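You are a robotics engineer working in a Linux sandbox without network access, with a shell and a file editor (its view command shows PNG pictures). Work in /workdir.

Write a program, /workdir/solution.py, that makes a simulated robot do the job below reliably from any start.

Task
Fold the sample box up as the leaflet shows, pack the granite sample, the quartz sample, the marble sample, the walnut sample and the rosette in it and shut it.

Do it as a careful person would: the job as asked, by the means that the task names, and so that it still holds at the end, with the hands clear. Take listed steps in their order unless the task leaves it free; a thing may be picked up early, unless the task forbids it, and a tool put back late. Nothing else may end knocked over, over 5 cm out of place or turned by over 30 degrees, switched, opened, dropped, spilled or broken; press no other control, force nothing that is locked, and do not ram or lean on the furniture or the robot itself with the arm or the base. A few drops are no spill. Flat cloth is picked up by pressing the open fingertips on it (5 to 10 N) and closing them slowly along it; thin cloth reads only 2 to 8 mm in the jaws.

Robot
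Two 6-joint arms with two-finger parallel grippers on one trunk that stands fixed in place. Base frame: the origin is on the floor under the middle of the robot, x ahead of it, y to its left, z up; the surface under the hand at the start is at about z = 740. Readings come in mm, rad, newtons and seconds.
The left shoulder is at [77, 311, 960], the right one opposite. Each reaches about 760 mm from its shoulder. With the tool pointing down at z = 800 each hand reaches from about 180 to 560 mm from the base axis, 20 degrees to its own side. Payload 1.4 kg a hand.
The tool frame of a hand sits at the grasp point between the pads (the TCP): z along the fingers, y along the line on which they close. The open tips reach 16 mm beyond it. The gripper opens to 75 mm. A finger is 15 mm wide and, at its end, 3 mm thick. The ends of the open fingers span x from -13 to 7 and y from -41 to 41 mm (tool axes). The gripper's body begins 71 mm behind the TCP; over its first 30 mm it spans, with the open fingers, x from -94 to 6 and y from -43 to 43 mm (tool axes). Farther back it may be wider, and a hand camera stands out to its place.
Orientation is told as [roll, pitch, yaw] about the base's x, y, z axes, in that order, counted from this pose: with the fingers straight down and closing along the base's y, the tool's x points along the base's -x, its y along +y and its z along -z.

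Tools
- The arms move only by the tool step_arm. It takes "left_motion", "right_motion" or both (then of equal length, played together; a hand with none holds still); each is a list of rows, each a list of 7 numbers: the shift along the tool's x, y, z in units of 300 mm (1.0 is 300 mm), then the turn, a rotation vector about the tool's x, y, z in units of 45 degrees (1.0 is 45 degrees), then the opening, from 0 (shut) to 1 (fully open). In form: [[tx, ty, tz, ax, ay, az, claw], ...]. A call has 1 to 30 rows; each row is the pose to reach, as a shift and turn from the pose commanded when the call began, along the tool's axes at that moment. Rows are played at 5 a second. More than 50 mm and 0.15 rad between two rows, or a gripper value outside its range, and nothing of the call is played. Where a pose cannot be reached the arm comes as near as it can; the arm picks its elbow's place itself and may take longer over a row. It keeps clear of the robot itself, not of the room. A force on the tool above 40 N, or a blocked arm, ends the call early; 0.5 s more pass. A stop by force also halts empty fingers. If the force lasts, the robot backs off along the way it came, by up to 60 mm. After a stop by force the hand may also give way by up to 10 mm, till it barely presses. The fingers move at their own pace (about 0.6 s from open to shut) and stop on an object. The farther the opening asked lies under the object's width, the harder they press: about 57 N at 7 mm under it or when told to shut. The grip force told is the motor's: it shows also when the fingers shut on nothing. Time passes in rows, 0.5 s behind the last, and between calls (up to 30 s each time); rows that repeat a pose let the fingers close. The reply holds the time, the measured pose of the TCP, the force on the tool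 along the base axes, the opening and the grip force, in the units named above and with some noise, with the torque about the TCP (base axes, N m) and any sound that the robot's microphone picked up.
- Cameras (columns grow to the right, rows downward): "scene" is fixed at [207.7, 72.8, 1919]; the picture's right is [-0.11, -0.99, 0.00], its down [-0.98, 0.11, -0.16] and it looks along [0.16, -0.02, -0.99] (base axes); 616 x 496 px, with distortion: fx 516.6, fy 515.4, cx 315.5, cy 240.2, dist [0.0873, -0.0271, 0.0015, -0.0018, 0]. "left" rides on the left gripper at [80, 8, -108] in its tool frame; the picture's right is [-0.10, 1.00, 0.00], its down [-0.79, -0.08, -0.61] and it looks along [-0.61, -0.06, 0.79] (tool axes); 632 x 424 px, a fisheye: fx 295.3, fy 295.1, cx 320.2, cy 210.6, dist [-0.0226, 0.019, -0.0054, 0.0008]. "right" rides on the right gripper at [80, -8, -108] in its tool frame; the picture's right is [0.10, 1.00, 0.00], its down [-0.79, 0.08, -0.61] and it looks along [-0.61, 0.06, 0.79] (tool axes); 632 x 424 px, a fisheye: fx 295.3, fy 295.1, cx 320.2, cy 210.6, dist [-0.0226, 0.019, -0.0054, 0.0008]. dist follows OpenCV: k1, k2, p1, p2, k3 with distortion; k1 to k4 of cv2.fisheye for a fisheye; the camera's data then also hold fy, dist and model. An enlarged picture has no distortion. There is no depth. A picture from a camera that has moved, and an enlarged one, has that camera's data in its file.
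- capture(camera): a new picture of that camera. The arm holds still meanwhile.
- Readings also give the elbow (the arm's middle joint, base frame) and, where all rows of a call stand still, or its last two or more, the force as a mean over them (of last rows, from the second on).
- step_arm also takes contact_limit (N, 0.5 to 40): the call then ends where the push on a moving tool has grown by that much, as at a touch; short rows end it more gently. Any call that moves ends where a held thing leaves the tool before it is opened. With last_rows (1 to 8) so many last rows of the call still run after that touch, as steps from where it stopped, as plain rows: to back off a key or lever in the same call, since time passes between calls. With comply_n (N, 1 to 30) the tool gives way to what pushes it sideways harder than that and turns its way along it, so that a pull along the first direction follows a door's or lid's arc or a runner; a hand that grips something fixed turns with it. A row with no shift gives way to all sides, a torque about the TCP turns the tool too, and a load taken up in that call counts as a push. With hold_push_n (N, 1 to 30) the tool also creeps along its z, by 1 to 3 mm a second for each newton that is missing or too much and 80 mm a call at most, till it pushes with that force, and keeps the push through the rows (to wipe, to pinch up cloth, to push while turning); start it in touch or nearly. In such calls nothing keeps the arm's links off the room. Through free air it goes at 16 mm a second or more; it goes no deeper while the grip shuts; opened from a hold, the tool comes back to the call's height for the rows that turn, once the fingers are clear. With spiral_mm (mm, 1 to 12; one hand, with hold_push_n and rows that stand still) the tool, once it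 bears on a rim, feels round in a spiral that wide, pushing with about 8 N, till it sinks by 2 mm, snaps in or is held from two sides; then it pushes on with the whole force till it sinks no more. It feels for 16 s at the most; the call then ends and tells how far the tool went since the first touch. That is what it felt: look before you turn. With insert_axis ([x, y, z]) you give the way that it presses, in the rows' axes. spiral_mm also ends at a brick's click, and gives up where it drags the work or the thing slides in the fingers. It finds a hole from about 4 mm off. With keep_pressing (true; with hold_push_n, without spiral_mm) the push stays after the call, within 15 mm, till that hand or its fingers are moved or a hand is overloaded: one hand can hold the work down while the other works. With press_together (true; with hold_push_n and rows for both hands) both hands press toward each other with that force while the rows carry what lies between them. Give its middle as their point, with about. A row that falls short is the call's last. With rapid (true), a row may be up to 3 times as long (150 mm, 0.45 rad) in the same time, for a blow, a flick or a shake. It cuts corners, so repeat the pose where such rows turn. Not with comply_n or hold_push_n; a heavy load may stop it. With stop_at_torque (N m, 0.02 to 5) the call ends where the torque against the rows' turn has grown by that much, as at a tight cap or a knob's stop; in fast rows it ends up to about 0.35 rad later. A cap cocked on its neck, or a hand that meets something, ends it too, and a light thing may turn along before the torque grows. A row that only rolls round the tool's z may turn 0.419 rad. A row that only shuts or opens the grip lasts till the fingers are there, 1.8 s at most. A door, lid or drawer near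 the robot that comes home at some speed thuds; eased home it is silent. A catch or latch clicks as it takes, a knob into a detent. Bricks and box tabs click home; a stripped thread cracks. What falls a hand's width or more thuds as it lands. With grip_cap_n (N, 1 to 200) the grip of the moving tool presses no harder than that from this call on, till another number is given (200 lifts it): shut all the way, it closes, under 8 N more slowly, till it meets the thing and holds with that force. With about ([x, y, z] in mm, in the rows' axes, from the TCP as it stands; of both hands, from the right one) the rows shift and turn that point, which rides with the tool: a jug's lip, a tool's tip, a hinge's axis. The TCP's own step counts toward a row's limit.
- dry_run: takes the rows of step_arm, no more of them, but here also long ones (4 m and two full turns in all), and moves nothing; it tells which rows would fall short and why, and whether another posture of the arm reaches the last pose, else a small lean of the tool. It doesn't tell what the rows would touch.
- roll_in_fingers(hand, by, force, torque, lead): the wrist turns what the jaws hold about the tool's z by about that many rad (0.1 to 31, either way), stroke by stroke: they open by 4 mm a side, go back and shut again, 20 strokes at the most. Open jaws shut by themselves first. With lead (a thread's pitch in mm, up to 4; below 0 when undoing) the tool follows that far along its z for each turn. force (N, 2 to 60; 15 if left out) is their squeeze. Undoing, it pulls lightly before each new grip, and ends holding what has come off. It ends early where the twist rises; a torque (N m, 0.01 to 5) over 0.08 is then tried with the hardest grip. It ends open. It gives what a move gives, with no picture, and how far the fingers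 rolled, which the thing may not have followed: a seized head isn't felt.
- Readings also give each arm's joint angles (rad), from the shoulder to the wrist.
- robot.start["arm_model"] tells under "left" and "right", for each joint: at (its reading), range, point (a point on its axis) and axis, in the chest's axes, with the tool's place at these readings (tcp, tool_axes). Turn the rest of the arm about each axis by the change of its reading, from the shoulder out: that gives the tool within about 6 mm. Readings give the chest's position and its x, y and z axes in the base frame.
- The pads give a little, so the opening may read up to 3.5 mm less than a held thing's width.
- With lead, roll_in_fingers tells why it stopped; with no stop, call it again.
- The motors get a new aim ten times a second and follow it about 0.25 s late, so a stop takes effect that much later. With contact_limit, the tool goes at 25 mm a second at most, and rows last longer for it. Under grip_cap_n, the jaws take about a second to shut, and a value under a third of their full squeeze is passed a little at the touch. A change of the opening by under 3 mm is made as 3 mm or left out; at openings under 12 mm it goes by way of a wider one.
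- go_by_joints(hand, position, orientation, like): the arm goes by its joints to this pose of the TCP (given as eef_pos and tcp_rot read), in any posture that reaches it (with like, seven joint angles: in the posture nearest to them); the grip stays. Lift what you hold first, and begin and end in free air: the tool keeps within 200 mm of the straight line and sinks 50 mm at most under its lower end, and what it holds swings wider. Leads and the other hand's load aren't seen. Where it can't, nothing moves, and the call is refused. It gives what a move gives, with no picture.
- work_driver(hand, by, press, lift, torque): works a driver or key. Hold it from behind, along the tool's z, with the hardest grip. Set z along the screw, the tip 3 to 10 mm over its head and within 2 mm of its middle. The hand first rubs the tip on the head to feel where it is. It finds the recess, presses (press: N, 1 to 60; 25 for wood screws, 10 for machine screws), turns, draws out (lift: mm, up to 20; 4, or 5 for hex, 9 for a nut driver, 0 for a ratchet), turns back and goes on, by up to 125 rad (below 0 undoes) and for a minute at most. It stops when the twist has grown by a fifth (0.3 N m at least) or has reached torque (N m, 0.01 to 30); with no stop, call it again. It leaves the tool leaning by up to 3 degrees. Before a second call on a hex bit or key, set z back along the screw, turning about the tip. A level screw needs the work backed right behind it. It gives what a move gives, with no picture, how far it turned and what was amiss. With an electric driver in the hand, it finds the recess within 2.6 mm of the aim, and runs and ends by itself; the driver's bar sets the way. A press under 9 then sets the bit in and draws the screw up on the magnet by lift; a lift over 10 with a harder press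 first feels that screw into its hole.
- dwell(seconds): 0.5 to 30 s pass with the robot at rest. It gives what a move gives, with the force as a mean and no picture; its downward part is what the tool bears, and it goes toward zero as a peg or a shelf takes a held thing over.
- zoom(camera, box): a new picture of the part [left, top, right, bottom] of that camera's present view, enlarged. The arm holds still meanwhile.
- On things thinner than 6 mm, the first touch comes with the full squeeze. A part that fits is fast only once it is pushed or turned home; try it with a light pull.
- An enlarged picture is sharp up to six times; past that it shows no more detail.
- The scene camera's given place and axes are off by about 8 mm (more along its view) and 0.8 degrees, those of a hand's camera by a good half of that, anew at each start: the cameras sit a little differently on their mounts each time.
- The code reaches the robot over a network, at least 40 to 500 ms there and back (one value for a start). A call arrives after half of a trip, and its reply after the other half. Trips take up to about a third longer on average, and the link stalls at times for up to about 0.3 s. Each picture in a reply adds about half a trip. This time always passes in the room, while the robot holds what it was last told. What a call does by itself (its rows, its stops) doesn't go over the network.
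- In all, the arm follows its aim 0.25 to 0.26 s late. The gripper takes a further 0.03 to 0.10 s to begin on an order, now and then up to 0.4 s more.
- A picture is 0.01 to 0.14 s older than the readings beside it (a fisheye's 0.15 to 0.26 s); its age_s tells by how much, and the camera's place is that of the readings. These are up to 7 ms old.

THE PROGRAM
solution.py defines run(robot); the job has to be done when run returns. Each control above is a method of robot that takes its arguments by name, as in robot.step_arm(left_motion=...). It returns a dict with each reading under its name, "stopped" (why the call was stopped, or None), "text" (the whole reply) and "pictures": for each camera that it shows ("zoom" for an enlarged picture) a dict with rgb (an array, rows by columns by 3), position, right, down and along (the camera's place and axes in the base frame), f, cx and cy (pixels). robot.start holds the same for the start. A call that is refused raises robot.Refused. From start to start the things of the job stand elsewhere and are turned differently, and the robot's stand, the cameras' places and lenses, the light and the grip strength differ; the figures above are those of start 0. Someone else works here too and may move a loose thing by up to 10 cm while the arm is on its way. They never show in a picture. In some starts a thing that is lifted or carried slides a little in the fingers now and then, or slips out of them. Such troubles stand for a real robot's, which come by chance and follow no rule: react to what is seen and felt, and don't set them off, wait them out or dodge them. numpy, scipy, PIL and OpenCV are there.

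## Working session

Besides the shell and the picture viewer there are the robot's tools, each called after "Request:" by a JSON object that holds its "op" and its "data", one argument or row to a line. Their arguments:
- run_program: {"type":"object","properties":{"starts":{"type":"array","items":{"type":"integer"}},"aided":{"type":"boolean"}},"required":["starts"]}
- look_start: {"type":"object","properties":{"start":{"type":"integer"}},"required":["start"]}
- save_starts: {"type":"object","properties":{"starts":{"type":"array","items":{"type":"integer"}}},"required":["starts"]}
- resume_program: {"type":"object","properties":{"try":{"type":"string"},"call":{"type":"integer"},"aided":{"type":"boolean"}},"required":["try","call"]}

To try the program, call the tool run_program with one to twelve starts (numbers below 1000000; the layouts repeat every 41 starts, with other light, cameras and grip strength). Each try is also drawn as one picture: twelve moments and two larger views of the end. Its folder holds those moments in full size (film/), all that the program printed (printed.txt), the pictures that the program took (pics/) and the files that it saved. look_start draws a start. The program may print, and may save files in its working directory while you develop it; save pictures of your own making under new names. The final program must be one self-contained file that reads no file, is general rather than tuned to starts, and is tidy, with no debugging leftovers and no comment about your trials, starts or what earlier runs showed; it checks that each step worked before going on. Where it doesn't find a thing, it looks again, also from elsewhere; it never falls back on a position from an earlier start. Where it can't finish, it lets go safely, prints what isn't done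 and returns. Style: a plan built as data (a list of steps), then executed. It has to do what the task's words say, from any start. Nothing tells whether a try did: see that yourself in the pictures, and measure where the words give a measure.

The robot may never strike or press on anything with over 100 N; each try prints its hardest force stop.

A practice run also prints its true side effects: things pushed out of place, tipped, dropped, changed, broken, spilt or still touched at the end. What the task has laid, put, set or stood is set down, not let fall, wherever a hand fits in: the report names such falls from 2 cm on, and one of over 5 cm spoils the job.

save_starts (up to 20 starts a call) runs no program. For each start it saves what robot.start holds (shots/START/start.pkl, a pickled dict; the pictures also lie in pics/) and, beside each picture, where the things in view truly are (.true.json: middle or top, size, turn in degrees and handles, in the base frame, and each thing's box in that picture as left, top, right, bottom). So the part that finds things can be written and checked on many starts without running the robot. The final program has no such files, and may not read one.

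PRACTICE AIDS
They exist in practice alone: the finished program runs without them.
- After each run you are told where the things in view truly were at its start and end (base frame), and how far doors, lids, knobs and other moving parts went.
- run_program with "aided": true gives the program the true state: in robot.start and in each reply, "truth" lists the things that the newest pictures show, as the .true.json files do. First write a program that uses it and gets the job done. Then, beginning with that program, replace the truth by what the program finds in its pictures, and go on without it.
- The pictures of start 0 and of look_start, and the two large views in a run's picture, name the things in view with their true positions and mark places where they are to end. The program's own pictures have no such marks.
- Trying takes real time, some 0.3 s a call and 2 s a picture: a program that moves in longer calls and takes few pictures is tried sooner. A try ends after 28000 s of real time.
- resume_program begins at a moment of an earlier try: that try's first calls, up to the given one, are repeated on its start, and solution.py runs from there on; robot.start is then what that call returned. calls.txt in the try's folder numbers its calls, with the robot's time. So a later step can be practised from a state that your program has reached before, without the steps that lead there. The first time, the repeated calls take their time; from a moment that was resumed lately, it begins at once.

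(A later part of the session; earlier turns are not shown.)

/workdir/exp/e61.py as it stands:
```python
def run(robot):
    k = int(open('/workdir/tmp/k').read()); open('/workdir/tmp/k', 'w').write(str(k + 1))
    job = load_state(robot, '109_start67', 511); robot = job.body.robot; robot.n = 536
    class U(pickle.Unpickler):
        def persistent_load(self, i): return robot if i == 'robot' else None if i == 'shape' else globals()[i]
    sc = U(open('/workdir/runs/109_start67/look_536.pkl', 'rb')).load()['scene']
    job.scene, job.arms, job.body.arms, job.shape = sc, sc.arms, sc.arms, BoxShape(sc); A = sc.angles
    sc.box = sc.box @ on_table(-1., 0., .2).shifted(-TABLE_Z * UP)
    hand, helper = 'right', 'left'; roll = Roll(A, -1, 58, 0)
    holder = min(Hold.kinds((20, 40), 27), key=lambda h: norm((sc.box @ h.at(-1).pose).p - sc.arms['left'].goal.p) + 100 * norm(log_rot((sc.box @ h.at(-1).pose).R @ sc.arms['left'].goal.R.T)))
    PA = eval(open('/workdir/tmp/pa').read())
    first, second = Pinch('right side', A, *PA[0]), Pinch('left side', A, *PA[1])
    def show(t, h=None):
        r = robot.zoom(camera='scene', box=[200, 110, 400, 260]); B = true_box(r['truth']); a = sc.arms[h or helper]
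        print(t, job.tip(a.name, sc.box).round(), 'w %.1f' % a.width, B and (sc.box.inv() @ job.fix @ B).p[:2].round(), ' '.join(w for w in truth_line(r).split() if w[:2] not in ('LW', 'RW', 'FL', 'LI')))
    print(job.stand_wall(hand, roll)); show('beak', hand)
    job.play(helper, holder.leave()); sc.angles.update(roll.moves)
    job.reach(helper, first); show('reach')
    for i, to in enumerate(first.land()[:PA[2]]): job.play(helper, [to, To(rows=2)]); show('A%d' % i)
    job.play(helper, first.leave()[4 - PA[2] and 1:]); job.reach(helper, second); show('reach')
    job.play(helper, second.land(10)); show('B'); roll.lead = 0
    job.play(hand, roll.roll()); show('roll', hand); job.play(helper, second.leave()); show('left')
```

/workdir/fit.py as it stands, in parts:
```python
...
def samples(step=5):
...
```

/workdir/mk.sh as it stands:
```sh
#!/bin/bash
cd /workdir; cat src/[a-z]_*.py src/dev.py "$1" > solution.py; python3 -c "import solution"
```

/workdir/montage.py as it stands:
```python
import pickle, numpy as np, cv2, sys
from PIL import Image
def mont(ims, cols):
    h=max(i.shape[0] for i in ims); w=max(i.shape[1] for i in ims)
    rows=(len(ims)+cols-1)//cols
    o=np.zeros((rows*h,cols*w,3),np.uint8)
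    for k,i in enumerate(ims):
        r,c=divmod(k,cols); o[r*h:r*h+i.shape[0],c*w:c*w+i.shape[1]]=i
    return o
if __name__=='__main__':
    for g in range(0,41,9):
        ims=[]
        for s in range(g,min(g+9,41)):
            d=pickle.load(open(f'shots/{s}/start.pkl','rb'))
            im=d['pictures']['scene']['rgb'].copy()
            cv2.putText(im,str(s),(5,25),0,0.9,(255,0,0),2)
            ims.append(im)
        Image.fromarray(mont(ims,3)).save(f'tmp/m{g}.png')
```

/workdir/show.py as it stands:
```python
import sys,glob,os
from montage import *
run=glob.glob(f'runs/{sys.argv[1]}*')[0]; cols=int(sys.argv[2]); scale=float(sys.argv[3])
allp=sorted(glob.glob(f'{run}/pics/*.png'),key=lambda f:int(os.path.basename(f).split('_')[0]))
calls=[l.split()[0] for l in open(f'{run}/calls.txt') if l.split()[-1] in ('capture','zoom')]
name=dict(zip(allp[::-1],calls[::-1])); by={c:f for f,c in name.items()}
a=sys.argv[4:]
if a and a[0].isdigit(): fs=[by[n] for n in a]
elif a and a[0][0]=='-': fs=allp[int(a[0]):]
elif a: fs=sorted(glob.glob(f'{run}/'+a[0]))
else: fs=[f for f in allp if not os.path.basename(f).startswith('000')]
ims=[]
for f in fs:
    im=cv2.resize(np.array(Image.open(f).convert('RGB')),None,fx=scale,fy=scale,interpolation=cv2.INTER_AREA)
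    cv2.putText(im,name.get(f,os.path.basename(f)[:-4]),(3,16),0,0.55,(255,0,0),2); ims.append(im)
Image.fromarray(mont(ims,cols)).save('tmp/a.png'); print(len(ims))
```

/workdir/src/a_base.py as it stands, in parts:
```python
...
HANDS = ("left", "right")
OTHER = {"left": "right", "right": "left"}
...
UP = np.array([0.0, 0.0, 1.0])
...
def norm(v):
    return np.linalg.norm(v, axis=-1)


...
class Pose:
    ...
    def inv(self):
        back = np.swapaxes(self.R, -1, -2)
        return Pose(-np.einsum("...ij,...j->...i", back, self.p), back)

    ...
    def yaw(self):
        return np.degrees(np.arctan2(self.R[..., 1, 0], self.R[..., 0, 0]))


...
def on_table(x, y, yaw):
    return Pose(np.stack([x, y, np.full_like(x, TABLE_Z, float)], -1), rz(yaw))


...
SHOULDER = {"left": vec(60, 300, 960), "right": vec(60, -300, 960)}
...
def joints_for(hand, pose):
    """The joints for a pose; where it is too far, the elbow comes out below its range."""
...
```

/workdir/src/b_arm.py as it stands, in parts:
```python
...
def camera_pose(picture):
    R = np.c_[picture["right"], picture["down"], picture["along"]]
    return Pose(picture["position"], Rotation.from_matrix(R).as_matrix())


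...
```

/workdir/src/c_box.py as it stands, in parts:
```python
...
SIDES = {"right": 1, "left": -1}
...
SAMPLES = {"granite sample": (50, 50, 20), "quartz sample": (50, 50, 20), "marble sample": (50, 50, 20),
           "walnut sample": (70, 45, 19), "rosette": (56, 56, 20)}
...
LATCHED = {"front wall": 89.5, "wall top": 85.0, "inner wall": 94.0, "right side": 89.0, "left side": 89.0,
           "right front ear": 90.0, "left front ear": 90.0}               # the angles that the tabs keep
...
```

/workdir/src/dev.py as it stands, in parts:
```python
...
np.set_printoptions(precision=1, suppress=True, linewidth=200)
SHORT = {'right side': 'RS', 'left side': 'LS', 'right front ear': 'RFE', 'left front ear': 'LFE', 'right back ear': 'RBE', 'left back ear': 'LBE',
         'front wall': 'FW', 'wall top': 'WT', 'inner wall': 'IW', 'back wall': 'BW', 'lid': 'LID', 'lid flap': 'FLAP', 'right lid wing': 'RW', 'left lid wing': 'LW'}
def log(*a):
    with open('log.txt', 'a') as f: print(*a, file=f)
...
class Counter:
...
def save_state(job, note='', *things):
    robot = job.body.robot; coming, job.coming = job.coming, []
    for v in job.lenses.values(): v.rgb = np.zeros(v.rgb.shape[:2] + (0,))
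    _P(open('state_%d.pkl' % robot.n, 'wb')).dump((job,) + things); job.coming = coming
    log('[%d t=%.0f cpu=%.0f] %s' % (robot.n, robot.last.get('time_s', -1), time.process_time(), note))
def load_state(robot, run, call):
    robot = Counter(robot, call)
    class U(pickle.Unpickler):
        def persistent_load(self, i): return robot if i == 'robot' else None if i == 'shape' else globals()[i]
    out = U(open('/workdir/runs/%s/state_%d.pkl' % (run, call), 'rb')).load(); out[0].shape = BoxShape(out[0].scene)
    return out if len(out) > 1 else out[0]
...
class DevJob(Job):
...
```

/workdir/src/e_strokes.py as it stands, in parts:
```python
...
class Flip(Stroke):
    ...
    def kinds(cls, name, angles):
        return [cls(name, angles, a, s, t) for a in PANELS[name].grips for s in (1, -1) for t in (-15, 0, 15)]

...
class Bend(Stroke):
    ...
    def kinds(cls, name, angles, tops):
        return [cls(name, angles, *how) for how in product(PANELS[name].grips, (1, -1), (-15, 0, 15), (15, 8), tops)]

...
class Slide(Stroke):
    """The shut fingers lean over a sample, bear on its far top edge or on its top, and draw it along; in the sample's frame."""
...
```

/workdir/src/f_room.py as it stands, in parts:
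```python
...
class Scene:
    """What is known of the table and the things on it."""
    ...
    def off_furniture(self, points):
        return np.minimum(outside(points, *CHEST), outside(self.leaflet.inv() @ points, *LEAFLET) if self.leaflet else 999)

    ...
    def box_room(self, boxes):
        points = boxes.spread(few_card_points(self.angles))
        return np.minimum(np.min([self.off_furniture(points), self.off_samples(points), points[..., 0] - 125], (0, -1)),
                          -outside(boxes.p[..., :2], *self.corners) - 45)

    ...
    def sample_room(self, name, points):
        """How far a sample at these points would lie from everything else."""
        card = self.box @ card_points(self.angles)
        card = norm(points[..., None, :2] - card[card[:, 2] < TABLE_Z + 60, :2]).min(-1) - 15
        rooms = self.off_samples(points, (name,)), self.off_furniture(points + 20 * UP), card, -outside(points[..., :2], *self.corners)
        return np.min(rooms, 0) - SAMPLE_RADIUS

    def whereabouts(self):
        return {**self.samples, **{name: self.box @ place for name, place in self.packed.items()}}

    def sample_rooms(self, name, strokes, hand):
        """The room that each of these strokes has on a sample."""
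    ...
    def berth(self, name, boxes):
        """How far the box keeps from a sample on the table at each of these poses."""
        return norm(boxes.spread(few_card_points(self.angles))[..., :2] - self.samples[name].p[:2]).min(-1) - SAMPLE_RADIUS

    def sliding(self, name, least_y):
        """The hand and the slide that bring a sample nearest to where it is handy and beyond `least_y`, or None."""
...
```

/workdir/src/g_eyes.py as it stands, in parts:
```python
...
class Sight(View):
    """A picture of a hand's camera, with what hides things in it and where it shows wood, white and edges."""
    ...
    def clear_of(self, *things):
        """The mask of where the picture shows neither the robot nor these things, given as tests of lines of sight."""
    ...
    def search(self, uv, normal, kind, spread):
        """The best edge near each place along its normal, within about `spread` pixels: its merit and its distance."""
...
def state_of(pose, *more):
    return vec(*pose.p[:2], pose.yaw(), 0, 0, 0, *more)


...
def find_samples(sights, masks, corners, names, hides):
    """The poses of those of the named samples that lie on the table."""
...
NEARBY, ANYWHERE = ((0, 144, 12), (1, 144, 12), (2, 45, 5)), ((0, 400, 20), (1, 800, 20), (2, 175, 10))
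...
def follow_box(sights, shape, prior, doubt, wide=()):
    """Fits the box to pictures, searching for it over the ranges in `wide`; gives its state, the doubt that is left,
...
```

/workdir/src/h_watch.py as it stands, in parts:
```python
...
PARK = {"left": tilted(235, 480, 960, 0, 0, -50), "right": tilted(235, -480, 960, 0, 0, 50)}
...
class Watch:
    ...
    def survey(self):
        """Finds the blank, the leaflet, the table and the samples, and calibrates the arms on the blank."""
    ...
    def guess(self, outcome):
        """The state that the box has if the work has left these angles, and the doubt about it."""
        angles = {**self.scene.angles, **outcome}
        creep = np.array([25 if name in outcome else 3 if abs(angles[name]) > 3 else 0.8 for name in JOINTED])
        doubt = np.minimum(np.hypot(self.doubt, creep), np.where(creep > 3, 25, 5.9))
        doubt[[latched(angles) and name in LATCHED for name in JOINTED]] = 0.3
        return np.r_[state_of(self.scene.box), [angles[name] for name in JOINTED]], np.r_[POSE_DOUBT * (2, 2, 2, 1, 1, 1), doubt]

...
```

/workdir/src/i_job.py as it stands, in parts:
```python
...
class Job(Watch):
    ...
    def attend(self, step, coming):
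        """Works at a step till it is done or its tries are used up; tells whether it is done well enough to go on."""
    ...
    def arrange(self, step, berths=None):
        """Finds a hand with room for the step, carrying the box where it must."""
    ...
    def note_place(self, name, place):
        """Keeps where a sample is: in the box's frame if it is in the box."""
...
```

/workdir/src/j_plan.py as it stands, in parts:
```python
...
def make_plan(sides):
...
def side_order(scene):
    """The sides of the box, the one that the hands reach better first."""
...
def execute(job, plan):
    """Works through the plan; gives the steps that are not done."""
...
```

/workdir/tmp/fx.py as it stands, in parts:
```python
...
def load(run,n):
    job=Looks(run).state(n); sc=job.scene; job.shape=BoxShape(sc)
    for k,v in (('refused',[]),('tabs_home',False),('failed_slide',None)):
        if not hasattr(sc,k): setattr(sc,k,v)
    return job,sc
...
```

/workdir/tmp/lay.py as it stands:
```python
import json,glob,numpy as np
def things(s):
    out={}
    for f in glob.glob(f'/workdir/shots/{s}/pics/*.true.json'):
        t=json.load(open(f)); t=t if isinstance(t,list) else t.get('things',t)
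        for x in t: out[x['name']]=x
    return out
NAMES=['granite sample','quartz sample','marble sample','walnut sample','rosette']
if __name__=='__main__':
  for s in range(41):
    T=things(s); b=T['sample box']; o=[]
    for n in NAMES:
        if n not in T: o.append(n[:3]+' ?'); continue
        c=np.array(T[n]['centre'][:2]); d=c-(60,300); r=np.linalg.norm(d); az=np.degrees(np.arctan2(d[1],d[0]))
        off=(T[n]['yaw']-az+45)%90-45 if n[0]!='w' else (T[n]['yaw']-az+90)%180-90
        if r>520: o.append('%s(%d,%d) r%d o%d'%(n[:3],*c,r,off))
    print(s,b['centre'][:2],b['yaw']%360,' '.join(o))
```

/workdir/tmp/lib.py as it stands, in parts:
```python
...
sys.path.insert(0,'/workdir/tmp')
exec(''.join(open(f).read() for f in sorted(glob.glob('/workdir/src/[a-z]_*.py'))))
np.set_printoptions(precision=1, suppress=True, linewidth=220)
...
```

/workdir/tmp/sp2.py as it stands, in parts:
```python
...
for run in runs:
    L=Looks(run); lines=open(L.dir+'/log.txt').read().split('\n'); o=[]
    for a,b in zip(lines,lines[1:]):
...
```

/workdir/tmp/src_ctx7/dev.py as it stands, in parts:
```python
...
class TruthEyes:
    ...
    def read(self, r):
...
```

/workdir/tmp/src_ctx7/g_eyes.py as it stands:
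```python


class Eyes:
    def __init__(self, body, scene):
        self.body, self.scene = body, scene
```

```bash
cd /workdir; cat > tmp/ps.py <<'E'
"""planning-level simulation of the pack stage: python3 tmp/ps.py seed layouts..."""
import sys, glob, re, pickle, time, os
os.environ['OMP_NUM_THREADS']=os.environ['OPENBLAS_NUM_THREADS']='1'
sys.path[:0]=['/workdir/tmp']
src=''.join(open(f).read() for f in sorted(glob.glob('/workdir/src/[a-z]_*.py')))+open('/workdir/src/dev.py').read()
exec(compile(src,'src','exec'))
import lay
def first_state(L):
    for d in sorted(glob.glob('/workdir/runs/1[01]*_start*'),reverse=True):
        if int(d.split('start')[1])%41==L and os.path.exists(d+'/log.txt'):
            m=re.search(r'^\[(\d+) .*step 0 ',open(d+'/log.txt').read(),re.M)
            if m: return d.split('/')[-1],int(m[1])
class R: start={}; Refused=KeyError
class Ideal(Job):
    def park(s,*a): pass
    def carry(s,hand,handle,boxes): s.scene.box=boxes[-1]; s.out.append('C%s'%state_of(boxes[-1])[:3].round().astype(int).tolist()); return True
    def reach_for(s,hand,name,stroke): s.stroke=stroke; s.out.append('%s:%s%s'%(type(stroke).__name__[0]+hand[0],name[:3],'^'*getattr(stroke,'on_top',0))); return s.scene.whereabouts()[name]
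    def play(s,*a,**k): pass
    def look(s,h): pass
    def spot(s,sights,name,place,*a): return place
    def pick_up(s,name,take): s.note_place(name,None); return True
    def set_down(s,name,put): s.scene.packed[name]=put.place; s.out.append('P'+name[:3]+str(s.tried+1))
    def take_on(s,step): step.do(s,step)
def make(L,box=None,seed=0):
    f=first_state(L)
    if not f: return None
    job=load_state(R,*f); job.__class__=Ideal; job.out=[]; sc=job.scene
    sc.failed_slide=None; sc.refused=[]; sc.slips=0; sc.tabs_home=True
    for k,v in vars(Scene(job.arms)).items(): vars(sc).setdefault(k,v)
    sc.angles.update({**LATCHED,'back wall':39,'right back ear':85,'left back ear':85,'lid':0,'lid flap':73,'right lid wing':95,'left lid wing':95})
    rng=np.random.default_rng(seed*100+L)
    for n,p in sc.samples.items(): sc.samples[n]=on_table(*(p.p[:2]+rng.normal(0,4,2)*(seed>0)),p.yaw())
    for _ in range(500):
        sc.box=on_table(*(box or (rng.uniform(360,420),rng.uniform(-180,60),rng.choice([-157,-157,-145,-14,-25])+rng.normal(0,3))))
        if box or sc.box_room(sc.box[None])[0]>5: break
    return job
def sim(job):
    plan=[s for s in make_plan(list(SIDES)) if isinstance(s,(PackStep,ShutStep))]
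    shut=plan[-1]; shut.do=lambda j,s:(j.arrange(s),j.scene.angles.update(s.leaves))
    return execute(job,plan)
if __name__=='__main__':
    seed=int(sys.argv[1])
    for L in map(int,sys.argv[2:]):
        job=make(L,seed=seed)
        if not job: print(L,'no state'); continue
        t=time.time(); b=state_of(job.scene.box)[:3].round(); n=len(job.scene.samples)
        un=sim(job)
        print(L,'FAIL' if un else 'ok',n,b,' '.join(job.out).replace(', ',','),'%.0fs'%(time.time()-t),[s.title for s in un] or '',flush=True)
E
cat > tmp/q1.py <<'E'
exec(open('/workdir/tmp/ps.py').read().split("if __name__=='__main__'")[0])
job=make(6,(400,-90,-150)); sc=job.scene
print({n:p.p.round() for n,p in sc.samples.items()}, sc.leaflet.p, sc.corners)
t=time.time(); print(sim(job), job.out, time.time()-t)
E
timeout 500 python3 tmp/q1.py
```

```text
Traceback (most recent call last):
  File "/workdir/tmp/q1.py", line 2, in <module>
    job=make(6,(400,-90,-150)); sc=job.scene
  File "<string>", line 27, in make
  File "src", line 2968, in load_state
AttributeError: Can't get attribute 'Refused' on <module '__main__' from '/workdir/tmp/q1.py'>
```

```bash
cd /workdir; python3 - <<'E'
s=open('tmp/ps.py').read()
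s=s.replace("class R: start={}; Refused=KeyError","class Refused(Exception): pass\nclass R: start={}; Refused=Refused")
open('tmp/ps.py','w').write(s)
E
timeout 500 python3 tmp/q1.py
```

```text
{'marble sample': array([337.,  64., 740.]), 'quartz sample': array([640., -36., 740.]), 'walnut sample': array([403., 150., 740.]), 'rosette': array([517., 107., 740.]), 'granite sample': array([702.,  72., 740.])} [ 686. -268.  740.] (array([ 250., -830.]), array([930., 345.]))
[] ['C[340, -90, -75]', 'Sl:gra', 'Pgra2', 'C[340, -90, -165]', 'Sl:qua^', 'Pqua2', 'Pmar1', 'Pwal1', 'Pros1', 'C[400, -20, -135]'] 23.447706699371338
```

```bash
cd /workdir; (python3 tmp/ps.py 1 6 17 10 $(seq 0 5) 7 8 9 $(seq 11 16) $(seq 18 40) > tmp/ps1.txt 2>&1 &) ; cat > exp/e71.py <<'E'


def run(robot):
    job = DevJob(Counter(robot))
    try:
        job.survey()
        plan = make_plan(side_order(job.scene))
        for step in plan[8:]:
            step.tries = min(step.tries, 4)
        for i, step in enumerate(plan[:10]):
            if i >= 8:
                DevJob.detailed = (Step,)
            if not job.attend(step, [later for later in plan[i + 1:] if not later.spare]):
                break
    except Exception as e:
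        log('CRASH', traceback.format_exc()[-1200:])
    save_state(job, 'END')
E
./mk.sh exp/e71.py
```

```text
(no output)
```

Request:
{"op": "run_program", "data": {
  "starts": [216],
  "aided": true
}}

```text
start 216: the program ran to its end; ended at 583 s after 279 calls; force stops 0; side effects: none; picture: runs/119_start216/film.png
truly, at the start (base frame, mm): sample box middle [461.0, -12.0, 741.0], turned -154.0 degrees; granite sample middle [390.0, 219.0, 750.0], turned -120.0 degrees; sample box inside top [462.0, -13.0, 743.0], turned -154.0 degrees; quartz sample middle [424.0, 382.0, 750.0], turned -66.0 degrees; marble sample middle [672.0, 187.0, 750.0], turned -5.0 degrees; walnut sample middle [504.0, 261.0, 749.0], turned 28.0 degrees; rosette middle [628.0, 321.0, 750.0], turned -157.0 degrees; sample box right front ear middle [304.0, 31.0, 741.0], turned to -0.0 degrees (shut 90.0, open 0.0); sample box right side middle [351.0, -66.0, 741.0], turned to 0.0 degrees (shut 90.0, open 0.0); sample box front wall middle [414.0, 84.0, 741.0], turned to -0.0 degrees (shut 90.0, open 0.0); sample box wall top middle [401.0, 110.0, 741.0], turned to -0.0 degrees (shut 90.0, open 0.0); sample box inner wall middle [388.0, 136.0, 741.0], turned to -0.0 degrees (shut 90.0, open 0.0); sample box right back ear middle [399.0, -161.0, 741.0], turned to 0.0 degrees (shut 90.0, open 0.0); sample box back wall middle [508.0, -108.0, 741.0], turned to -0.0 degrees (shut 90.0, open 0.0); sample box left front ear middle [523.0, 138.0, 741.0], turned to -0.0 degrees (shut 90.0, open 0.0); sample box left side middle [571.0, 42.0, 741.0], turned to 0.0 degrees (shut 90.0, open 0.0)
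truly, at the end (base frame, mm): sample box middle [404.0, -180.0, 742.0], turned 24.0 degrees; granite sample middle [390.0, 219.0, 750.0], turned -120.0 degrees; sample box inside top [403.0, -179.0, 743.0], turned 24.0 degrees; quartz sample middle [424.0, 382.0, 750.0], turned -66.0 degrees; marble sample middle [672.0, 187.0, 750.0], turned -5.0 degrees; walnut sample middle [504.0, 261.0, 749.0], turned 28.0 degrees; rosette middle [628.0, 321.0, 750.0], turned -157.0 degrees; sample box lid middle [318.0, 11.0, 741.0], turned to 0.0 degrees (shut 90.0, open 0.0); sample box back wall middle [359.0, -82.0, 742.0], turned to -0.0 degrees (shut 90.0, open 0.0); sample box left back ear middle [264.0, -126.0, 765.0], turned to 0.1 degrees (shut 90.0, open 0.0); sample box right lid wing middle [406.0, 54.0, 760.0], turned to 71.3 degrees (shut 90.0, open 0.0); sample box right back ear middle [455.0, -40.0, 766.0], turned to 0.1 degrees (shut 90.0, open 0.0); sample box left lid wing middle [214.0, -32.0, 742.0], turned to 0.4 degrees (shut 90.0, open 0.0); sample box lid flap middle [278.0, 100.0, 742.0], turned to 0.3 degrees (shut 90.0, open 0.0); sample box left side middle [307.0, -223.0, 766.0], turned to 69.7 degrees (shut 90.0, open 0.0); sample box right side middle [499.0, -137.0, 766.0], turned to 71.5 degrees (shut 90.0, open 0.0)
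truly, parts that move: sample box right front ear turns from 90 (shut) to 0 (open) degrees: -0 at the start, -0 to -0 on the way, 0 at the end; sample box right side turns from 90 (shut) to 0 (open) degrees: 0 at the start, 0 to 124 on the way, 71.5 at the end; sample box front wall turns from 90 (shut) to 0 (open) degrees: -0 at the start, -0.1 to 0.2 on the way, 0 at the end; sample box wall top turns from 90 (shut) to 0 (open) degrees: -0 at the start, -0.3 to 9 on the way, 1.2 at the end; sample box inner wall turns from 90 (shut) to 0 (open) degrees: -0 at the start, -0 to 114.7 on the way, 65.7 at the end; sample box right back ear turns from 90 (shut) to 0 (open) degrees: 0 at the start, 0 to 0.1 on the way, 0.1 at the end; sample box back wall turns from 90 (shut) to 0 (open) degrees: -0 at the start, -0.2 to -0 on the way, -0 at the end; sample box left front ear turns from 90 (shut) to 0 (open) degrees: -0 at the start, -0 to 0.1 on the way, 0.1 at the end
81 s: fold the right side up
120 s: fold the right side up
139 s: fold the right side up
160 s: fold the right side up
182 s: fold the right side up
212 s: fold the left side up
256 s: fold the left side up
278 s: fold the left side up
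307 s: crease the right side well
334 s: crease the inner wall
380 s: crease the inner wall
401 s: crease the inner wall
422 s: crease the inner wall
445 s: crease the right lid wing
474 s: crease the right lid wing
496 s: crease the right lid wing
528 s: crease the right lid wing
554 s: crease the right lid wing
```

```bash
cd /workdir; cut -c1-230 tmp/ps1.txt
```

```text
6 ok 5 [ 419. -144. -156.] C[329,-109,-66] Sl:gra Pgra2 C[389,-74,-171] Sl:qua^ C[359,-74,-171] Sl:qua Pqua3 Pmar1 Pwal1 Pros1 C[389,-39,-141] 27s 
17 ok 5 [ 379.  -66. -158.] C[379,-136,-68] Sl:gra^ Pgra2 C[409,-101,-173] C[409,-101,157] Pqua1 Pmar1 Pwal1 Pros1 C[409,-31,-143] 23s 
10 ok 5 [ 391. -116.  -26.] C[391,-81,-101] Pgra1 C[391,-11,-116] Pqua1 Sl:mar Sl:mar Pmar3 Pwal1 Sl:ros Pros2 10s 
0 ok 5 [ 419. -112. -152.] C[329,-112,-62] Sl:gra^ Pgra2 Sl:qua Pqua2 Pmar1 C[389,-112,-137] Pwal1 Pros1 12s 
1 ok 5 [ 382. -167. -157.] C[322,-62,-142] Pgra1 Pqua1 Pmar1 Pwal1 C[382,-62,-127] Pros1 12s 
2 ok 5 [367. -97. -27.] C[367,-62,-102] Pgra1 Pqua1 Pmar1 Pwal1 C[427,-62,-132] Pros1 11s 
3 ok 5 [ 389.   -2. -155.] Sl:gra^ Pgra2 Pqua1 Pmar1 Pwal1 Pros1 1s 
4 ok 5 [ 406.  -89. -154.] C[286,-124,-94] Pgra1 Pqua1 Sl:mar Pmar2 C[376,-54,-139] Pwal1 Sl:ros Pros2 13s 
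5 ok 5 [ 393.   -4. -157.] Pgra1 Pqua1 Pmar1 Pwal1 Pros1 1s 
7 ok 5 [ 374. -127.  -20.] Sl:gra Pgra2 C[374,-22,-140] Pqua1 Pmar1 Pwal1 Pros1 5s 
8 ok 5 [ 392.  -47. -154.] C[392,-12,-139] Sl:gra Sr:gra^ Pgra3 Pqua1 Pmar1 Pwal1 Sl:ros Pros2 6s 
9 ok 5 [ 400. -130. -147.] C[370,-25,-132] Pgra1 Pqua1 Pmar1 Pwal1 Pros1 5s 
11 ok 5 [380.  -8. -13.] C[380,-8,-133] Pgra1 Pqua1 Sl:mar Pmar2 Pwal1 C[440,-8,-133] Sl:ros Pros2 16s 
12 ok 5 [ 380. -126.  -13.] Pgra1 C[350,-56,-133] Sl:qua^ Pqua2 Pmar1 Pwal1 Pros1 5s 
13 ok 5 [ 408. -130.  -17.] Pgra1 C[348,-60,-122] Pqua1 Pmar1 Pwal1 Sl:ros^ Pros2 5s 
14 ok 5 [ 370. -178.  -13.] Pgra1 C[340,-73,-118] Sl:mar^ Sl:wal^ Sl:mar Sl:ros^ Sl:qua^ Pqua6 Pmar1 Pwal1 Pros1 12s 
15 ok 5 [ 413. -178. -148.] C[413,-143,-43] C[413,-178,-58] Pgra1 C[413,-108,-178] Pqua1 C[413,-143,-43] Pmar1 Sl:wal^ Pwal2 C[443,-108,-148] Pros1 21s 
16 ok 5 [ 379. -137. -160.] C[349,-32,-145] Pgra1 Pqua1 Sl:mar Pmar2 Pwal1 Pros1 5s 
18 ok 5 [ 397. -117. -154.] C[367,-47,-154] Pgra1 Sl:qua^ Pqua2 Pmar1 Pwal1 Pros1 5s 
19 ok 5 [ 418. -164. -144.] C[298,-164,-99] Pgra1 C[328,-199,-129] C[448,-164,126] Pqua1 C[388,-59,-174] Pmar1 Pwal1 C[388,-94,-144] Sl:ros^ Pros2 19s 
20 ok 5 [362. -67. -17.] C[362,-32,-137] Pgra1 Pqua1 Pmar1 Sl:wal^ Pwal2 Pros1 5s 
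21 ok 5 [ 407.  -19. -160.] Pgra1 Pqua1 Sl:mar^ Pmar2 Pwal1 Pros1 2s 
22 ok 5 [ 395. -156. -161.] C[395,-191,-71] Pgra1 C[305,-121,-26] C[305,-121,-101] Pqua1 C[365,-51,-146] C[335,-86,-161] Sl:wal Sr:mar Pmar3 Pwal1 C[395,-51,-131] Pros1 34s 
23 ok 5 [ 371. -176. -154.] C[281,-106,-109] Sl:gra Pgra2 Sl:qua^ Pqua2 Pmar1 C[371,-36,-139] Sl:wal Pwal2 Pros1 14s 
24 ok 5 [ 380. -142.  -14.] Sl:gra^ C[380,-37,-119] Pgra2 Pqua1 Pmar1 Sl:wal Pwal2 Pros1 7s 
25 ok 5 [ 377. -167. -158.] C[347,-62,-128] Sl:gra Pgra2 Pqua1 Pmar1 Pwal1 Sl:ros Pros2 7s 
26 ok 5 [ 366. -155. -159.] C[336,-50,-144] Pgra1 Pqua1 Pmar1 Pwal1 Pros1 C[396,-50,-159] 16s 
27 ok 5 [ 415. -137. -143.] C[385,-32,-158] Pgra1 Pqua1 Pmar1 Sl:wal^ Pwal2 C[415,-32,-143] Sl:ros Pros2 15s 
28 ok 5 [ 412.  -97. -159.] C[382,-27,-129] Pgra1 Pqua1 Pmar1 Pwal1 Pros1 5s 
29 ok 5 [ 381. -132. -154.] C[291,-132,-79] C[321,-167,-79] Sl:gra^ Pgra2 C[321,-62,-139] Pqua1 Pmar1 Pwal1 Pros1 11s 
30 ok 5 [ 383. -140.  -17.] Pgra1 C[353,-70,-152] Sl:qua Pqua2 Pmar1 Pwal1 Pros1 5s 
31 ok 5 [ 397. -163.  -15.] C[367,-163,-60] Pgra1 C[337,-58,-135] Sl:qua^ Pqua2 Pmar1 Pwal1 Pros1 9s 
32 ok 5 [ 396. -131. -157.] C[336,-61,-142] Sl:gra Pgra2 Pqua1 Pmar1 Pwal1 C[396,-26,-142] Pros1 15s 
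33 ok 5 [ 405.  -14. -148.] Pgra1 C[465,91,-133] Pqua1 Sl:mar^ C[465,56,-133] C[435,-14,-103] Sl:wal Sl:mar Pmar4 Pwal1 Pros1 25s 
34 ok 5 [ 406. -167. -158.] C[316,-97,-98] Pgra1 Pqua1 Pmar1 Pwal1 C[376,-27,-128] Pros1 15s 
35 ok 5 [ 393. -141.  -13.] C[363,-36,-118] Pgra1 Sl:qua^ Pqua2 Pmar1 Pwal1 C[423,-36,-133] Pros1 14s 
36 ok 5 [ 391. -143.  -21.] C[331,-73,-126] Pgra1 Pqua1 Sl:mar Pmar2 Pwal1 Sl:ros^ Pros2 7s 
37 ok 5 [ 414.  -70. -142.] C[294,-105,-97] Pgra1 Pqua1 Pmar1 Pwal1 C[384,-35,-142] Pros1 14s 
38 ok 5 [ 382. -117. -160.] C[412,-117,-55] Pgra1 C[412,-82,170] Sl:qua Pqua2 Pmar1 Pwal1 Pros1 C[412,-47,-145] 20s 
39 ok 5 [ 365. -150.  -21.] Pgra1 C[365,-10,-126] Pqua1 Sl:mar Pmar2 Sl:wal^ Pwal2 Pros1 7s 
40 ok 5 [ 366.  -10. -159.] Pgra1 Pqua1 Pmar1 Pwal1 Pros1 1s 
```

```bash
cd /workdir; cat > tmp/q2.py <<'E'
exec(open('/workdir/tmp/ps.py').read().split("if __name__=='__main__'")[0])
for L in range(41):
    job=make(L,(100,-900,0)); sc=job.scene; S=dict(sc.samples)
    for n,p in S.items():
        if norm(p.p[:2]-(60,300))<560: continue
        sc.samples={n:p}; slides=Slide.kinds(n)
        def awkward(p):
            reach = norm((p - SHOULDER["left"])[..., :2])
            return np.maximum(np.abs(reach - 370) - 80, 0) + np.maximum(310 - p[..., 0], 0)
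        ways = p.p + np.array([p.R @ s.way * s.length for s in slides])[:, None] * np.linspace(0.2, 1, 5)[:, None]
        free = sc.sample_room(n, ways).min(1) > min(0, sc.sample_room(n, p.p) - 1)
        gain = awkward(p.p) - awkward(ways[:, -1]) - [s.cost for s in slides]
        able=np.flatnonzero(free&(gain>0)); o=[]
        for h in HANDS:
            r=sc.sample_rooms(n,[slides[i] for i in able],h); top=np.array([slides[i].on_top for i in able])
            o.append('%s edge %.0f(%d) top %.0f(%d)'%(h[0],r[~top].max(),(r[~top]>3).sum(),r[top].max(),(r[top]>3).sum()))
        print(L,n[:3],p.p[:2].round(),'r%.0f'%norm(p.p[:2]-(60,300)),'leaf %.0f'%sc.off_furniture(p.p+20*UP),*o,flush=True)
E
timeout 550 python3 tmp/q2.py
```

```text
0 qua [653.  25.] r653 leaf 73 l edge 25(61) top 25(58) r edge 25(28) top 25(51)
4 ros [635. 155.] r593 leaf 115 l edge 25(111) top 25(113) r edge -70(0) top 5(7)
6 qua [640. -36.] r671 leaf 61 l edge 25(43) top 25(55) r edge 25(68) top 25(50)
6 gra [702.  72.] r681 leaf 131 l edge 25(43) top 25(47) r edge -75(0) top -18(0)
7 gra [680. 155.] r637 leaf 122 l edge 25(83) top 25(75) r edge -100(0) top -70(0)
8 ros [654. 222.] r599 leaf 230 l edge 25(114) top 25(108) r edge -126(0) top -92(0)
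8 gra [672.  83.] r649 leaf 118 l edge 25(69) top 25(60) r edge -54(0) top 22(16)
10 mar [714.  61.] r696 leaf 116 l edge 14(12) top 25(31) r edge -79(0) top -48(0)
10 ros [618. 206.] r566 leaf 277 l edge 25(152) top 25(114) r edge -87(0) top -56(0)
11 ros [633. 322.] r573 leaf 273 l edge 25(153) top 25(118) r edge -186(0) top -149(0)
11 mar [677. 192.] r626 leaf 138 l edge 25(99) top 25(82) r edge -124(0) top -89(0)
12 qua [571.  19.] r583 leaf 72 l edge 25(128) top 25(115) r edge 25(69) top 25(65)
13 ros [659.  86.] r637 leaf 146 l edge 25(84) top 25(69) r edge -49(0) top 25(18)
14 qua [680. 109.] r649 leaf 132 l edge 25(62) top 25(60) r edge -75(0) top -23(0)
16 mar [595. 101.] r571 leaf 103 l edge 25(142) top 25(115) r edge 25(35) top 25(46)
17 gra [655. 131.] r618 leaf 216 l edge 25(98) top 25(89) r edge -66(0) top -2(0)
18 qua [675. 204.] r622 leaf 166 l edge 25(99) top 25(86) r edge -127(0) top -96(0)
21 mar [618. 155.] r576 leaf 62 l edge 25(144) top 25(116) r edge -52(0) top 25(12)
22 mar [581.  43.] r581 leaf 116 l edge 25(134) top 25(112) r edge 25(68) top 25(59)
23 gra [633.   9.] r643 leaf 70 l edge 25(74) top 25(61) r edge 25(34) top 25(51)
24 gra [564.  40.] r568 leaf 96 l edge 25(152) top 25(119) r edge 25(62) top 25(61)
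25 ros [631. 301.] r571 leaf 202 l edge 25(146) top 25(120) r edge -168(0) top -132(0)
25 gra [614. 138.] r577 leaf 72 l edge 25(140) top 25(111) r edge -6(0) top 25(21)
27 wal [625.  18.] r632 leaf 122 l edge 25(85) top 25(73) r edge 25(47) top 25(50)
27 ros [676. 124.] r641 leaf 219 l edge 25(70) top 25(68) r edge -83(0) top -50(0)
30 qua [587.  92.] r566 leaf 286 l edge 25(154) top 25(117) r edge 25(47) top 25(48)
31 qua [592.  31.] r596 leaf 332 l edge 25(123) top 25(102) r edge 25(73) top 25(63)
32 gra [625. 216.] r572 leaf 80 l edge 25(136) top 25(120) r edge -96(0) top -67(0)
33 mar [727. 201.] r675 leaf 103 l edge 25(51) top 25(43) r edge -170(0) top -137(0)
35 qua [684. 150.] r642 leaf 137 l edge 25(83) top 25(67) r edge -102(0) top -71(0)
36 mar [577.  81.] r561 leaf 160 l edge 25(160) top 25(130) r edge 25(44) top 25(48)
36 ros [555. -19.] r589 leaf 131 l edge 25(126) top 25(112) r edge 25(102) top 25(74)
38 qua [633. 135.] r596 leaf 203 l edge 25(113) top 25(102) r edge -53(0) top 25(17)
```

```bash
cd /workdir; cat > exp/e72.py <<'E'


def run(robot):
    job = DevJob(Counter(robot))
    job.survey()
    save_state(job, 'step 0 x')
E
./mk.sh exp/e72.py
```

```text
(no output)
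```

Request:
{"op": "run_program", "data": {
  "starts": [211],
  "aided": true
}}

```text
start 211: the program ran to its end; ended at 82 s after 63 calls; force stops 0; side effects: none; picture: runs/120_start211/film.png
truly, at the start (base frame, mm): sample box middle [432.0, -182.0, 741.0], turned 155.0 degrees; granite sample middle [696.0, 92.0, 750.0], turned 169.0 degrees; sample box inside top [431.0, -183.0, 743.0], turned 155.0 degrees; quartz sample middle [636.0, -21.0, 750.0], turned 99.0 degrees; marble sample middle [330.0, 72.0, 750.0], turned -67.0 degrees; walnut sample middle [394.0, 158.0, 749.0], turned -174.0 degrees; rosette middle [513.0, 120.0, 750.0], turned -152.0 degrees; sample box right side middle [321.0, -130.0, 741.0], turned to 0.0 degrees (shut 90.0, open 0.0); sample box right back ear middle [276.0, -227.0, 741.0], turned to 0.0 degrees (shut 90.0, open 0.0); sample box right front ear middle [367.0, -33.0, 741.0], turned to -0.0 degrees (shut 90.0, open 0.0); sample box back wall middle [387.0, -279.0, 741.0], turned to -0.0 degrees (shut 90.0, open 0.0); sample box front wall middle [477.0, -84.0, 741.0], turned to -0.0 degrees (shut 90.0, open 0.0); sample box right lid wing middle [241.0, -327.0, 741.0], turned to 0.0 degrees (shut 90.0, open 0.0); sample box wall top middle [490.0, -58.0, 741.0], turned to -0.0 degrees (shut 90.0, open 0.0); sample box inner wall middle [502.0, -33.0, 741.0], turned to -0.0 degrees (shut 90.0, open 0.0); sample box lid middle [344.0, -371.0, 741.0], turned to 0.0 degrees (shut 90.0, open 0.0)
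truly, at the end (base frame, mm): sample box middle [432.0, -182.0, 741.0], turned 155.0 degrees; granite sample middle [696.0, 92.0, 750.0], turned 169.0 degrees; sample box inside top [431.0, -183.0, 743.0], turned 155.0 degrees; quartz sample middle [636.0, -21.0, 750.0], turned 99.0 degrees; marble sample middle [330.0, 72.0, 750.0], turned -67.0 degrees; walnut sample middle [394.0, 158.0, 749.0], turned -174.0 degrees; rosette middle [513.0, 120.0, 750.0], turned -152.0 degrees; sample box right back ear middle [276.0, -227.0, 741.0], turned to 0.0 degrees (shut 90.0, open 0.0); sample box right lid wing middle [241.0, -327.0, 741.0], turned to 0.0 degrees (shut 90.0, open 0.0); sample box right side middle [321.0, -130.0, 741.0], turned to 0.0 degrees (shut 90.0, open 0.0); sample box back wall middle [387.0, -279.0, 741.0], turned to -0.0 degrees (shut 90.0, open 0.0); sample box lid middle [344.0, -371.0, 741.0], turned to 0.0 degrees (shut 90.0, open 0.0); sample box right front ear middle [367.0, -33.0, 741.0], turned to -0.0 degrees (shut 90.0, open 0.0); sample box lid flap middle [303.0, -460.0, 741.0], turned to 0.0 degrees (shut 90.0, open 0.0); sample box front wall middle [477.0, -84.0, 741.0], turned to -0.0 degrees (shut 90.0, open 0.0); sample box left back ear middle [498.0, -330.0, 741.0], turned to 0.0 degrees (shut 90.0, open 0.0)
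truly, parts that move: sample box right side turns from 90 (shut) to 0 (open) degrees: 0 at the start, 0 to 0 on the way, 0 at the end; sample box right back ear turns from 90 (shut) to 0 (open) degrees: 0 at the start, 0 to 0 on the way, 0 at the end; sample box right front ear turns from 90 (shut) to 0 (open) degrees: -0 at the start, -0 to -0 on the way, -0 at the end; sample box back wall turns from 90 (shut) to 0 (open) degrees: -0 at the start, -0 to -0 on the way, -0 at the end; sample box front wall turns from 90 (shut) to 0 (open) degrees: -0 at the start, -0 to -0 on the way, -0 at the end; sample box right lid wing turns from 90 (shut) to 0 (open) degrees: 0 at the start, 0 to 0 on the way, 0 at the end; sample box wall top turns from 90 (shut) to 0 (open) degrees: -0 at the start, -0 to -0 on the way, -0 at the end; sample box inner wall turns from 90 (shut) to 0 (open) degrees: -0 at the start, -0 to -0 on the way, -0 at the end
```

```bash
cd /workdir; cat runs/120_start211/log.txt | cut -c1-300; python3 - <<'E'
import json
calls=[l.split() for l in open('runs/118_start211/calls.txt')]
print(' '.join('%s:%s%s'%(c[0],c[1],'C'*(c[3]=='capture')) for c in calls if 2325<float(c[1])<2472))
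E
```

```text
  #63 hunt qua [637. -44.   7.] mar [336.  63.  20.] wal [404. 147.   4.] ros [518. 102.  28.] gra [700.  64. -15.]
survey box [ 429.4 -195.1  740. ] 153 fix [ -2.6 -13.1   0. ] leaflet [ 686. -268.  740.] -4 table [ 250. -830.] [930. 345.] [array([-1.6, -0.1, -0.4, -3.1,  0.5, -0.4]), array([-3.1, -0.4,  0.3,  1.4, -2.1, -0.6])]
[63 t=-1 cpu=21] step 0 x
958:2327.0 959:2329.2 960:2330.3 961:2330.5C 962:2332.2 963:2333.4 964:2333.5C 965:2349.7 966:2352.4 967:2352.6C 968:2360.2 969:2361.2 970:2363.7 971:2366.4 972:2367.6 973:2367.7C 974:2372.1 975:2375.2 976:2375.3C 977:2379.4 978:2380.8 979:2381.0C 980:2384.8 981:2386.7 982:2387.8 983:2388.0C 984:2390.0 985:2391.1 986:2391.2C 987:2393.8 988:2395.8 989:2396.9 990:2397.0C 991:2399.6 992:2400.8 993:2400.9C 994:2410.5 995:2411.7 996:2411.8C 997:2413.9 998:2415.1 999:2415.2C 1000:2417.5 1001:2420.1 1002:2421.2 1003:2421.4C 1004:2423.0 1005:2424.2 1006:2424.3C 1007:2437.5 1008:2440.9 1009:2441.1C 1010:2445.1 1011:2446.4 1012:2446.5C 1013:2450.6 1014:2450.8C 1015:2452.5 1016:2453.7 1017:2455.8 1018:2457.6 1019:2459.1 1020:2464.2 1021:2464.4C 1022:2466.2 1023:2467.4 1024:2469.3 1025:2471.3 1026:2471.5C
```

```bash
cd /workdir; grep -n "class Sight" -A32 src/g_eyes.py; grep -n "^def find_samples" -A48 src/g_eyes.py; cat runs/118_start211/pics/$(ls runs/118_start211/pics | grep json | head -1) | head -c 500
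```

```text
32:class Sight(View):
33-    """A picture of a hand's camera, with what hides things in it and where it shows wood, white and edges."""
34-
35-    def __init__(self, picture, arm, other):
36-        super().__init__(picture)
37-        self.arm, self.q, self.gap, self.other = arm, arm.q, arm.width, balls(other.name, other.q + other.offset)
38-        self.place()
39-        red, green, blue = np.moveaxis(self.rgb.astype(np.float32) + 1, -1, 0)
40-        soft = cv2.GaussianBlur(self.rgb.astype(np.float32) + 1, (0, 0), 1.0)
41-        share, bright = soft[..., 2] / soft[..., 0], np.percentile(soft[..., 0], 90)
42-        wood = (share > 0.4) & (share < 0.7) & (soft[..., 1] < 0.88 * soft[..., 0]) & (soft[..., 0] > 0.4 * bright) & (soft[..., 0] < 253)
43-        self.wood = np.median(soft[wood], 0) if wood.sum() > 1500 else vec(0.8, 0.62, 0.44) * bright
44-        k = self.wood[2] / self.wood[0]
45-        paleness = np.clip((share / k - 1) / (CARD_BLUE - 1), 0, 1.2)
46-        lit = np.clip((soft[..., 0] / self.wood[0] - 0.45) / 0.2, 0, 1)
47-        self.white = np.float32(lit * np.clip(paleness * 2.5 - 0.75, 0, 1))
48-        self.table = np.float32(lit * np.clip(1.5 - paleness * 3, 0, 1))
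49-        card = np.float32(blue - k * red)
50-        level = cv2.blur(cv2.dilate(cv2.GaussianBlur(card, (0, 0), 1.0), np.ones((7, 7))), (5, 5))
51-        level = np.maximum(level, 0.25 * (CARD_BLUE - 1) * self.wood[2])
52-        self.edges = np.dstack([slopes(card, 0.8) / level[..., None], slopes(np.log(red + green + blue + 60), 0.8)]).astype(np.float32)
53-
54-    def place(self):
55-        """Sets the camera's pose and the mask of the arms by the calibration."""
56-        self.pose = self.arm.pose_at(self.q) @ self.arm.mount
57-        self.free = past_gripper(self, self.arm.mount, self.gap)
58-        for uv, far, radius in zip(self.project(self.other), norm(self.other - self.pose.p), BALL_RADII):
59-            if uv[0] > -500:
60-                cv2.circle(self.free, np.int32(uv), int(1.1 * self.focal[0] * np.arcsin(min(radius / far, 1))), 0, -1)
61-
62-    def clear_of(self, *things):
63-        """The mask of where the picture shows neither the robot nor these things, given as tests of lines of sight."""
64-        height, width = self.free.shape
383:def find_samples(sights, masks, corners, names, hides):
384-    """The poses of those of the named samples that lie on the table."""
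385-    found = []
386-    for middle in find_lumps(sights, masks, corners)[:len(names) + 4]:
387-        round_it = vec(*middle, TABLE_Z + 20) + 30 * np.r_[np.eye(3)[:2], -np.eye(3)[:2]]
388-        near = sorted((s for s in sights if s.sees(round_it).all()), key=lambda s: norm(s.pose.p - round_it[0]))[:3]
389-        fits = {SAMPLES[name]: name for name in names if near}
390-        fits = {size: fit_block(near, BlockShape(name, hides), vec(*middle, 0, 0, 0, 0), 28, 45 if size[0] == size[1] else 90)
391-                for size, name in fits.items()}
392-        for name in names if near else ():
393-            state, score, _ = fits[SAMPLES[name]]
394-            unlike = (((top_colour(near, state_poses(state)) - COLOURS[name]) / COLOUR_DOUBT) ** 2).sum()
395-            if score > 4.5 * len(near) and unlike < 30:
396-                found.append((score / len(near) - 2 * np.log1p(unlike), name, on_table(*state[:3])))
397-    places = {}
398-    for _, name, place in sorted(found, key=lambda f: -f[0]):
399-        if name not in places and all(norm(place.p - other.p) > 44 for other in places.values()):
400-            places[name] = place
401-    return places
402-
403-
404-NEARBY, ANYWHERE = ((0, 144, 12), (1, 144, 12), (2, 45, 5)), ((0, 400, 20), (1, 800, 20), (2, 175, 10))
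405-
406-
407-def rough_places(sights, scene, prior, ranges):
408-    """The states round a prior at which the box covers the most white and the least wood."""
409-    states, card = around(prior, *ranges), card_points(dict(zip(JOINTED, prior[6:])))
410-    states = states[outside(states[:, :2], *scene.corners) <= max(outside(prior[:2], *scene.corners), 0)]
411-    shown, fit = [s.clear_of(scene.behind_leaflet) * (s.white - 2 * s.table) for s in sights], []
412-    for part in np.array_split(states, len(states) // 3000 + 1):
413-        places = state_poses(part).spread(card[::len(card) // 110])
414-        values = sum(s.at(image, places) for s, image in zip(sights, shown))
415-        fit.append(np.where(outside(places[..., :2], *scene.corners) < 0, values, values / 2).sum(1))
416-    return peaks(states, np.concatenate(fit), (2.1 * ranges[0][2], 2.2 * ranges[2][2]), 5 if ranges is NEARBY else 12)
417-
418-
419-def follow_box(sights, shape, prior, doubt, wide=()):
420-    """Fits the box to pictures, searching for it over the ranges in `wide`; gives its state, the doubt that is left,
421-    the share of its edges that is borne out and a score."""
422-    starts, found = [prior] + (rough_places(sights, shape.scene, prior, wide) if wide else []), []
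423-    for start in starts:
424-        states = around(start, (0, 20, 4), (1, 20, 4), (2, 6, 2))
425-        fit = scores(sights, Rigid(shape, start), states, 3, 2) - unlikely(states[:, :3] - prior[:3], doubt[:3]).sum(1)
426-        found.append((fit.max(), states[fit.argmax()]))
427-    best = None
428-    for rough, state in sorted(found, key=lambda f: -f[0])[:2]:
429-        if best and (rough < 0.6 * max(f[0] for f in found) or norm(state[:2] - best[1][:2]) < 6):
430-            break
431-        state, left = settle_box(sights, shape, state, prior, doubt, wide)
{"position": [186.7, 461.6, 1117.4], "right": [0.093, 0.9955, 0.0181], "down": [0.7863, -0.0846, 0.6119], "along": [0.6108, -0.0426, -0.7908], "f": 295.3, "cx": 320.2, "cy": 210.6, "fy": 295.1, "dist": [-0.0226, 0.019, -0.0054, 0.0008], "model": "fisheye", "age_s": 0.191}
```

```bash
cd /workdir; cat > tmp/q3.py <<'E'
exec(open('/workdir/tmp/ps.py').read().split("if __name__=='__main__'")[0])
import json
from PIL import Image
def pics(run):
    allp=sorted(glob.glob(f'/workdir/runs/{run}/pics/*.png'),key=lambda f:int(os.path.basename(f).split('_')[0]))
    calls=[int(l.split()[0]) for l in open(f'/workdir/runs/{run}/calls.txt') if l.split()[-1] in ('capture','zoom')]
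    return dict(zip(calls[::-1],allp[::-1]))
def sight(job,f,gap=15):
    h=f.split('_')[-1][:-4]; p=json.load(open(f[:-4]+'.json')); p['rgb']=np.array(Image.open(f).convert('RGB'))
    a=job.arms[h]; a.told=camera_pose(p)@a.mount_told.inv(); a.q=joints_for(h,a.told); a.width=gap
    o=job.arms[OTHER[h]]; o.q=joints_for(o.name,PARK[o.name])
    return Sight(p,a,o)
if __name__=='__main__':
    job=make(6,(400,-90,-150)); sc=job.scene; P=pics('118_start211')
    for cs in ((961,964),(1037,1040),(1087,)):
        S=[sight(job,P[c]) for c in cs]
        st,left,share,_=follow_box(S,job.shape,*job.guess({}),ANYWHERE); print(cs,st[:3],share); sc.box=on_table(*st[:3])
        if cs[0]==961:
            for cs2 in ((983,986,990,993),(983,986,990,993,996,999,1003,1006)):
                S=[sight(job,P[c]) for c in cs2]
                print({n:p.p[:2] for n,p in find_samples(S,[s.clear_of(job.shape.hides,sc.behind_leaflet) for s in S],sc.corners,list(SAMPLES),job.shape.hides).items()})
        print(sc.berth('quartz sample',sc.box), sc.sliding('quartz sample',-999))
E
timeout 550 python3 tmp/q3.py
```

```text
(961, 964) [ 426.6  -80.2 -158.3] 0.6784226170838609
{'walnut sample': array([401.1, 149.7]), 'marble sample': array([335. ,  64.7])}
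{'walnut sample': array([400.1, 151.9]), 'marble sample': array([332.6,  62.9])}
78.42470986721094 ('left', <__main__.Slide object at 0x7f78642acdd0>)
(1037, 1040) [ 305.6 -116.1  -68.3] 0.6832197254153438
60.686781505410295 ('left', <__main__.Slide object at 0x7f786429cd40>)
(1087,) [ 298.2 -112.8  -72.9] 0.5306756179118824
69.8707190615346 ('left', <__main__.Slide object at 0x7f78642ac8c0>)
```

```bash
cd /workdir; cat > tmp/q4.py <<'E'
exec(open('/workdir/tmp/q3.py').read().split("if __name__=='__main__':\n    job=make(6")[0])
job=make(6,(400,-90,-150)); sc=job.scene; P=pics('118_start211')
S=[sight(job,P[c]) for c in (973,)]
st,left,share,_=follow_box(S,job.shape,*job.guess({}),ANYWHERE); print(st[:3],share); sc.box=on_table(*st[:3])
for cs2,names in (((983,986,990,993),SAMPLES),((983,986,990,993,996,999,1003,1006),SAMPLES)):
    S=[sight(job,P[c]) for c in cs2]
    F=find_samples(S,[s.clear_of(job.shape.hides,sc.behind_leaflet) for s in S],sc.corners,list(names),job.shape.hides)
    print({n:state_of(p)[:3] for n,p in F.items()})
print([ (c,P[c].split('/')[-1]) for c in P if 960<c<1045][::-1])
E
timeout 550 python3 tmp/q4.py; python3 show.py 118_start211 4 0.5 973 976 979 983 986 990 993 1009 1012 1030 1033 1040
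```

```text
[ 392.2  -99.7 -151. ] 0.23439555398285303
{'walnut sample': array([401.1, 149.7,   4. ]), 'marble sample': array([335. ,  64.7,  17.5])}
{'walnut sample': array([400.1, 151.9,   5. ]), 'marble sample': array([332.6,  62.9,  20.9])}
[(961, '1031_left.png'), (964, '1034_left.png'), (967, '1037_right.png'), (973, '1043_right.png'), (976, '1046_left.png'), (979, '1049_left.png'), (983, '1053_right.png'), (986, '1056_right.png'), (990, '1060_left.png'), (993, '1063_left.png'), (996, '1066_left.png'), (999, '1069_left.png'), (1003, '1073_right.png'), (1006, '1076_right.png'), (1009, '1080_left.png'), (1012, '1083_left.png'), (1014, '1085_left.png'), (1021, '1092_left.png'), (1026, '1097_left.png'), (1030, '1101_right.png'), (1033, '1104_right.png'), (1037, '1108_left.png'), (1040, '1111_left.png'), (1042, '1113_left.png')]
12
```

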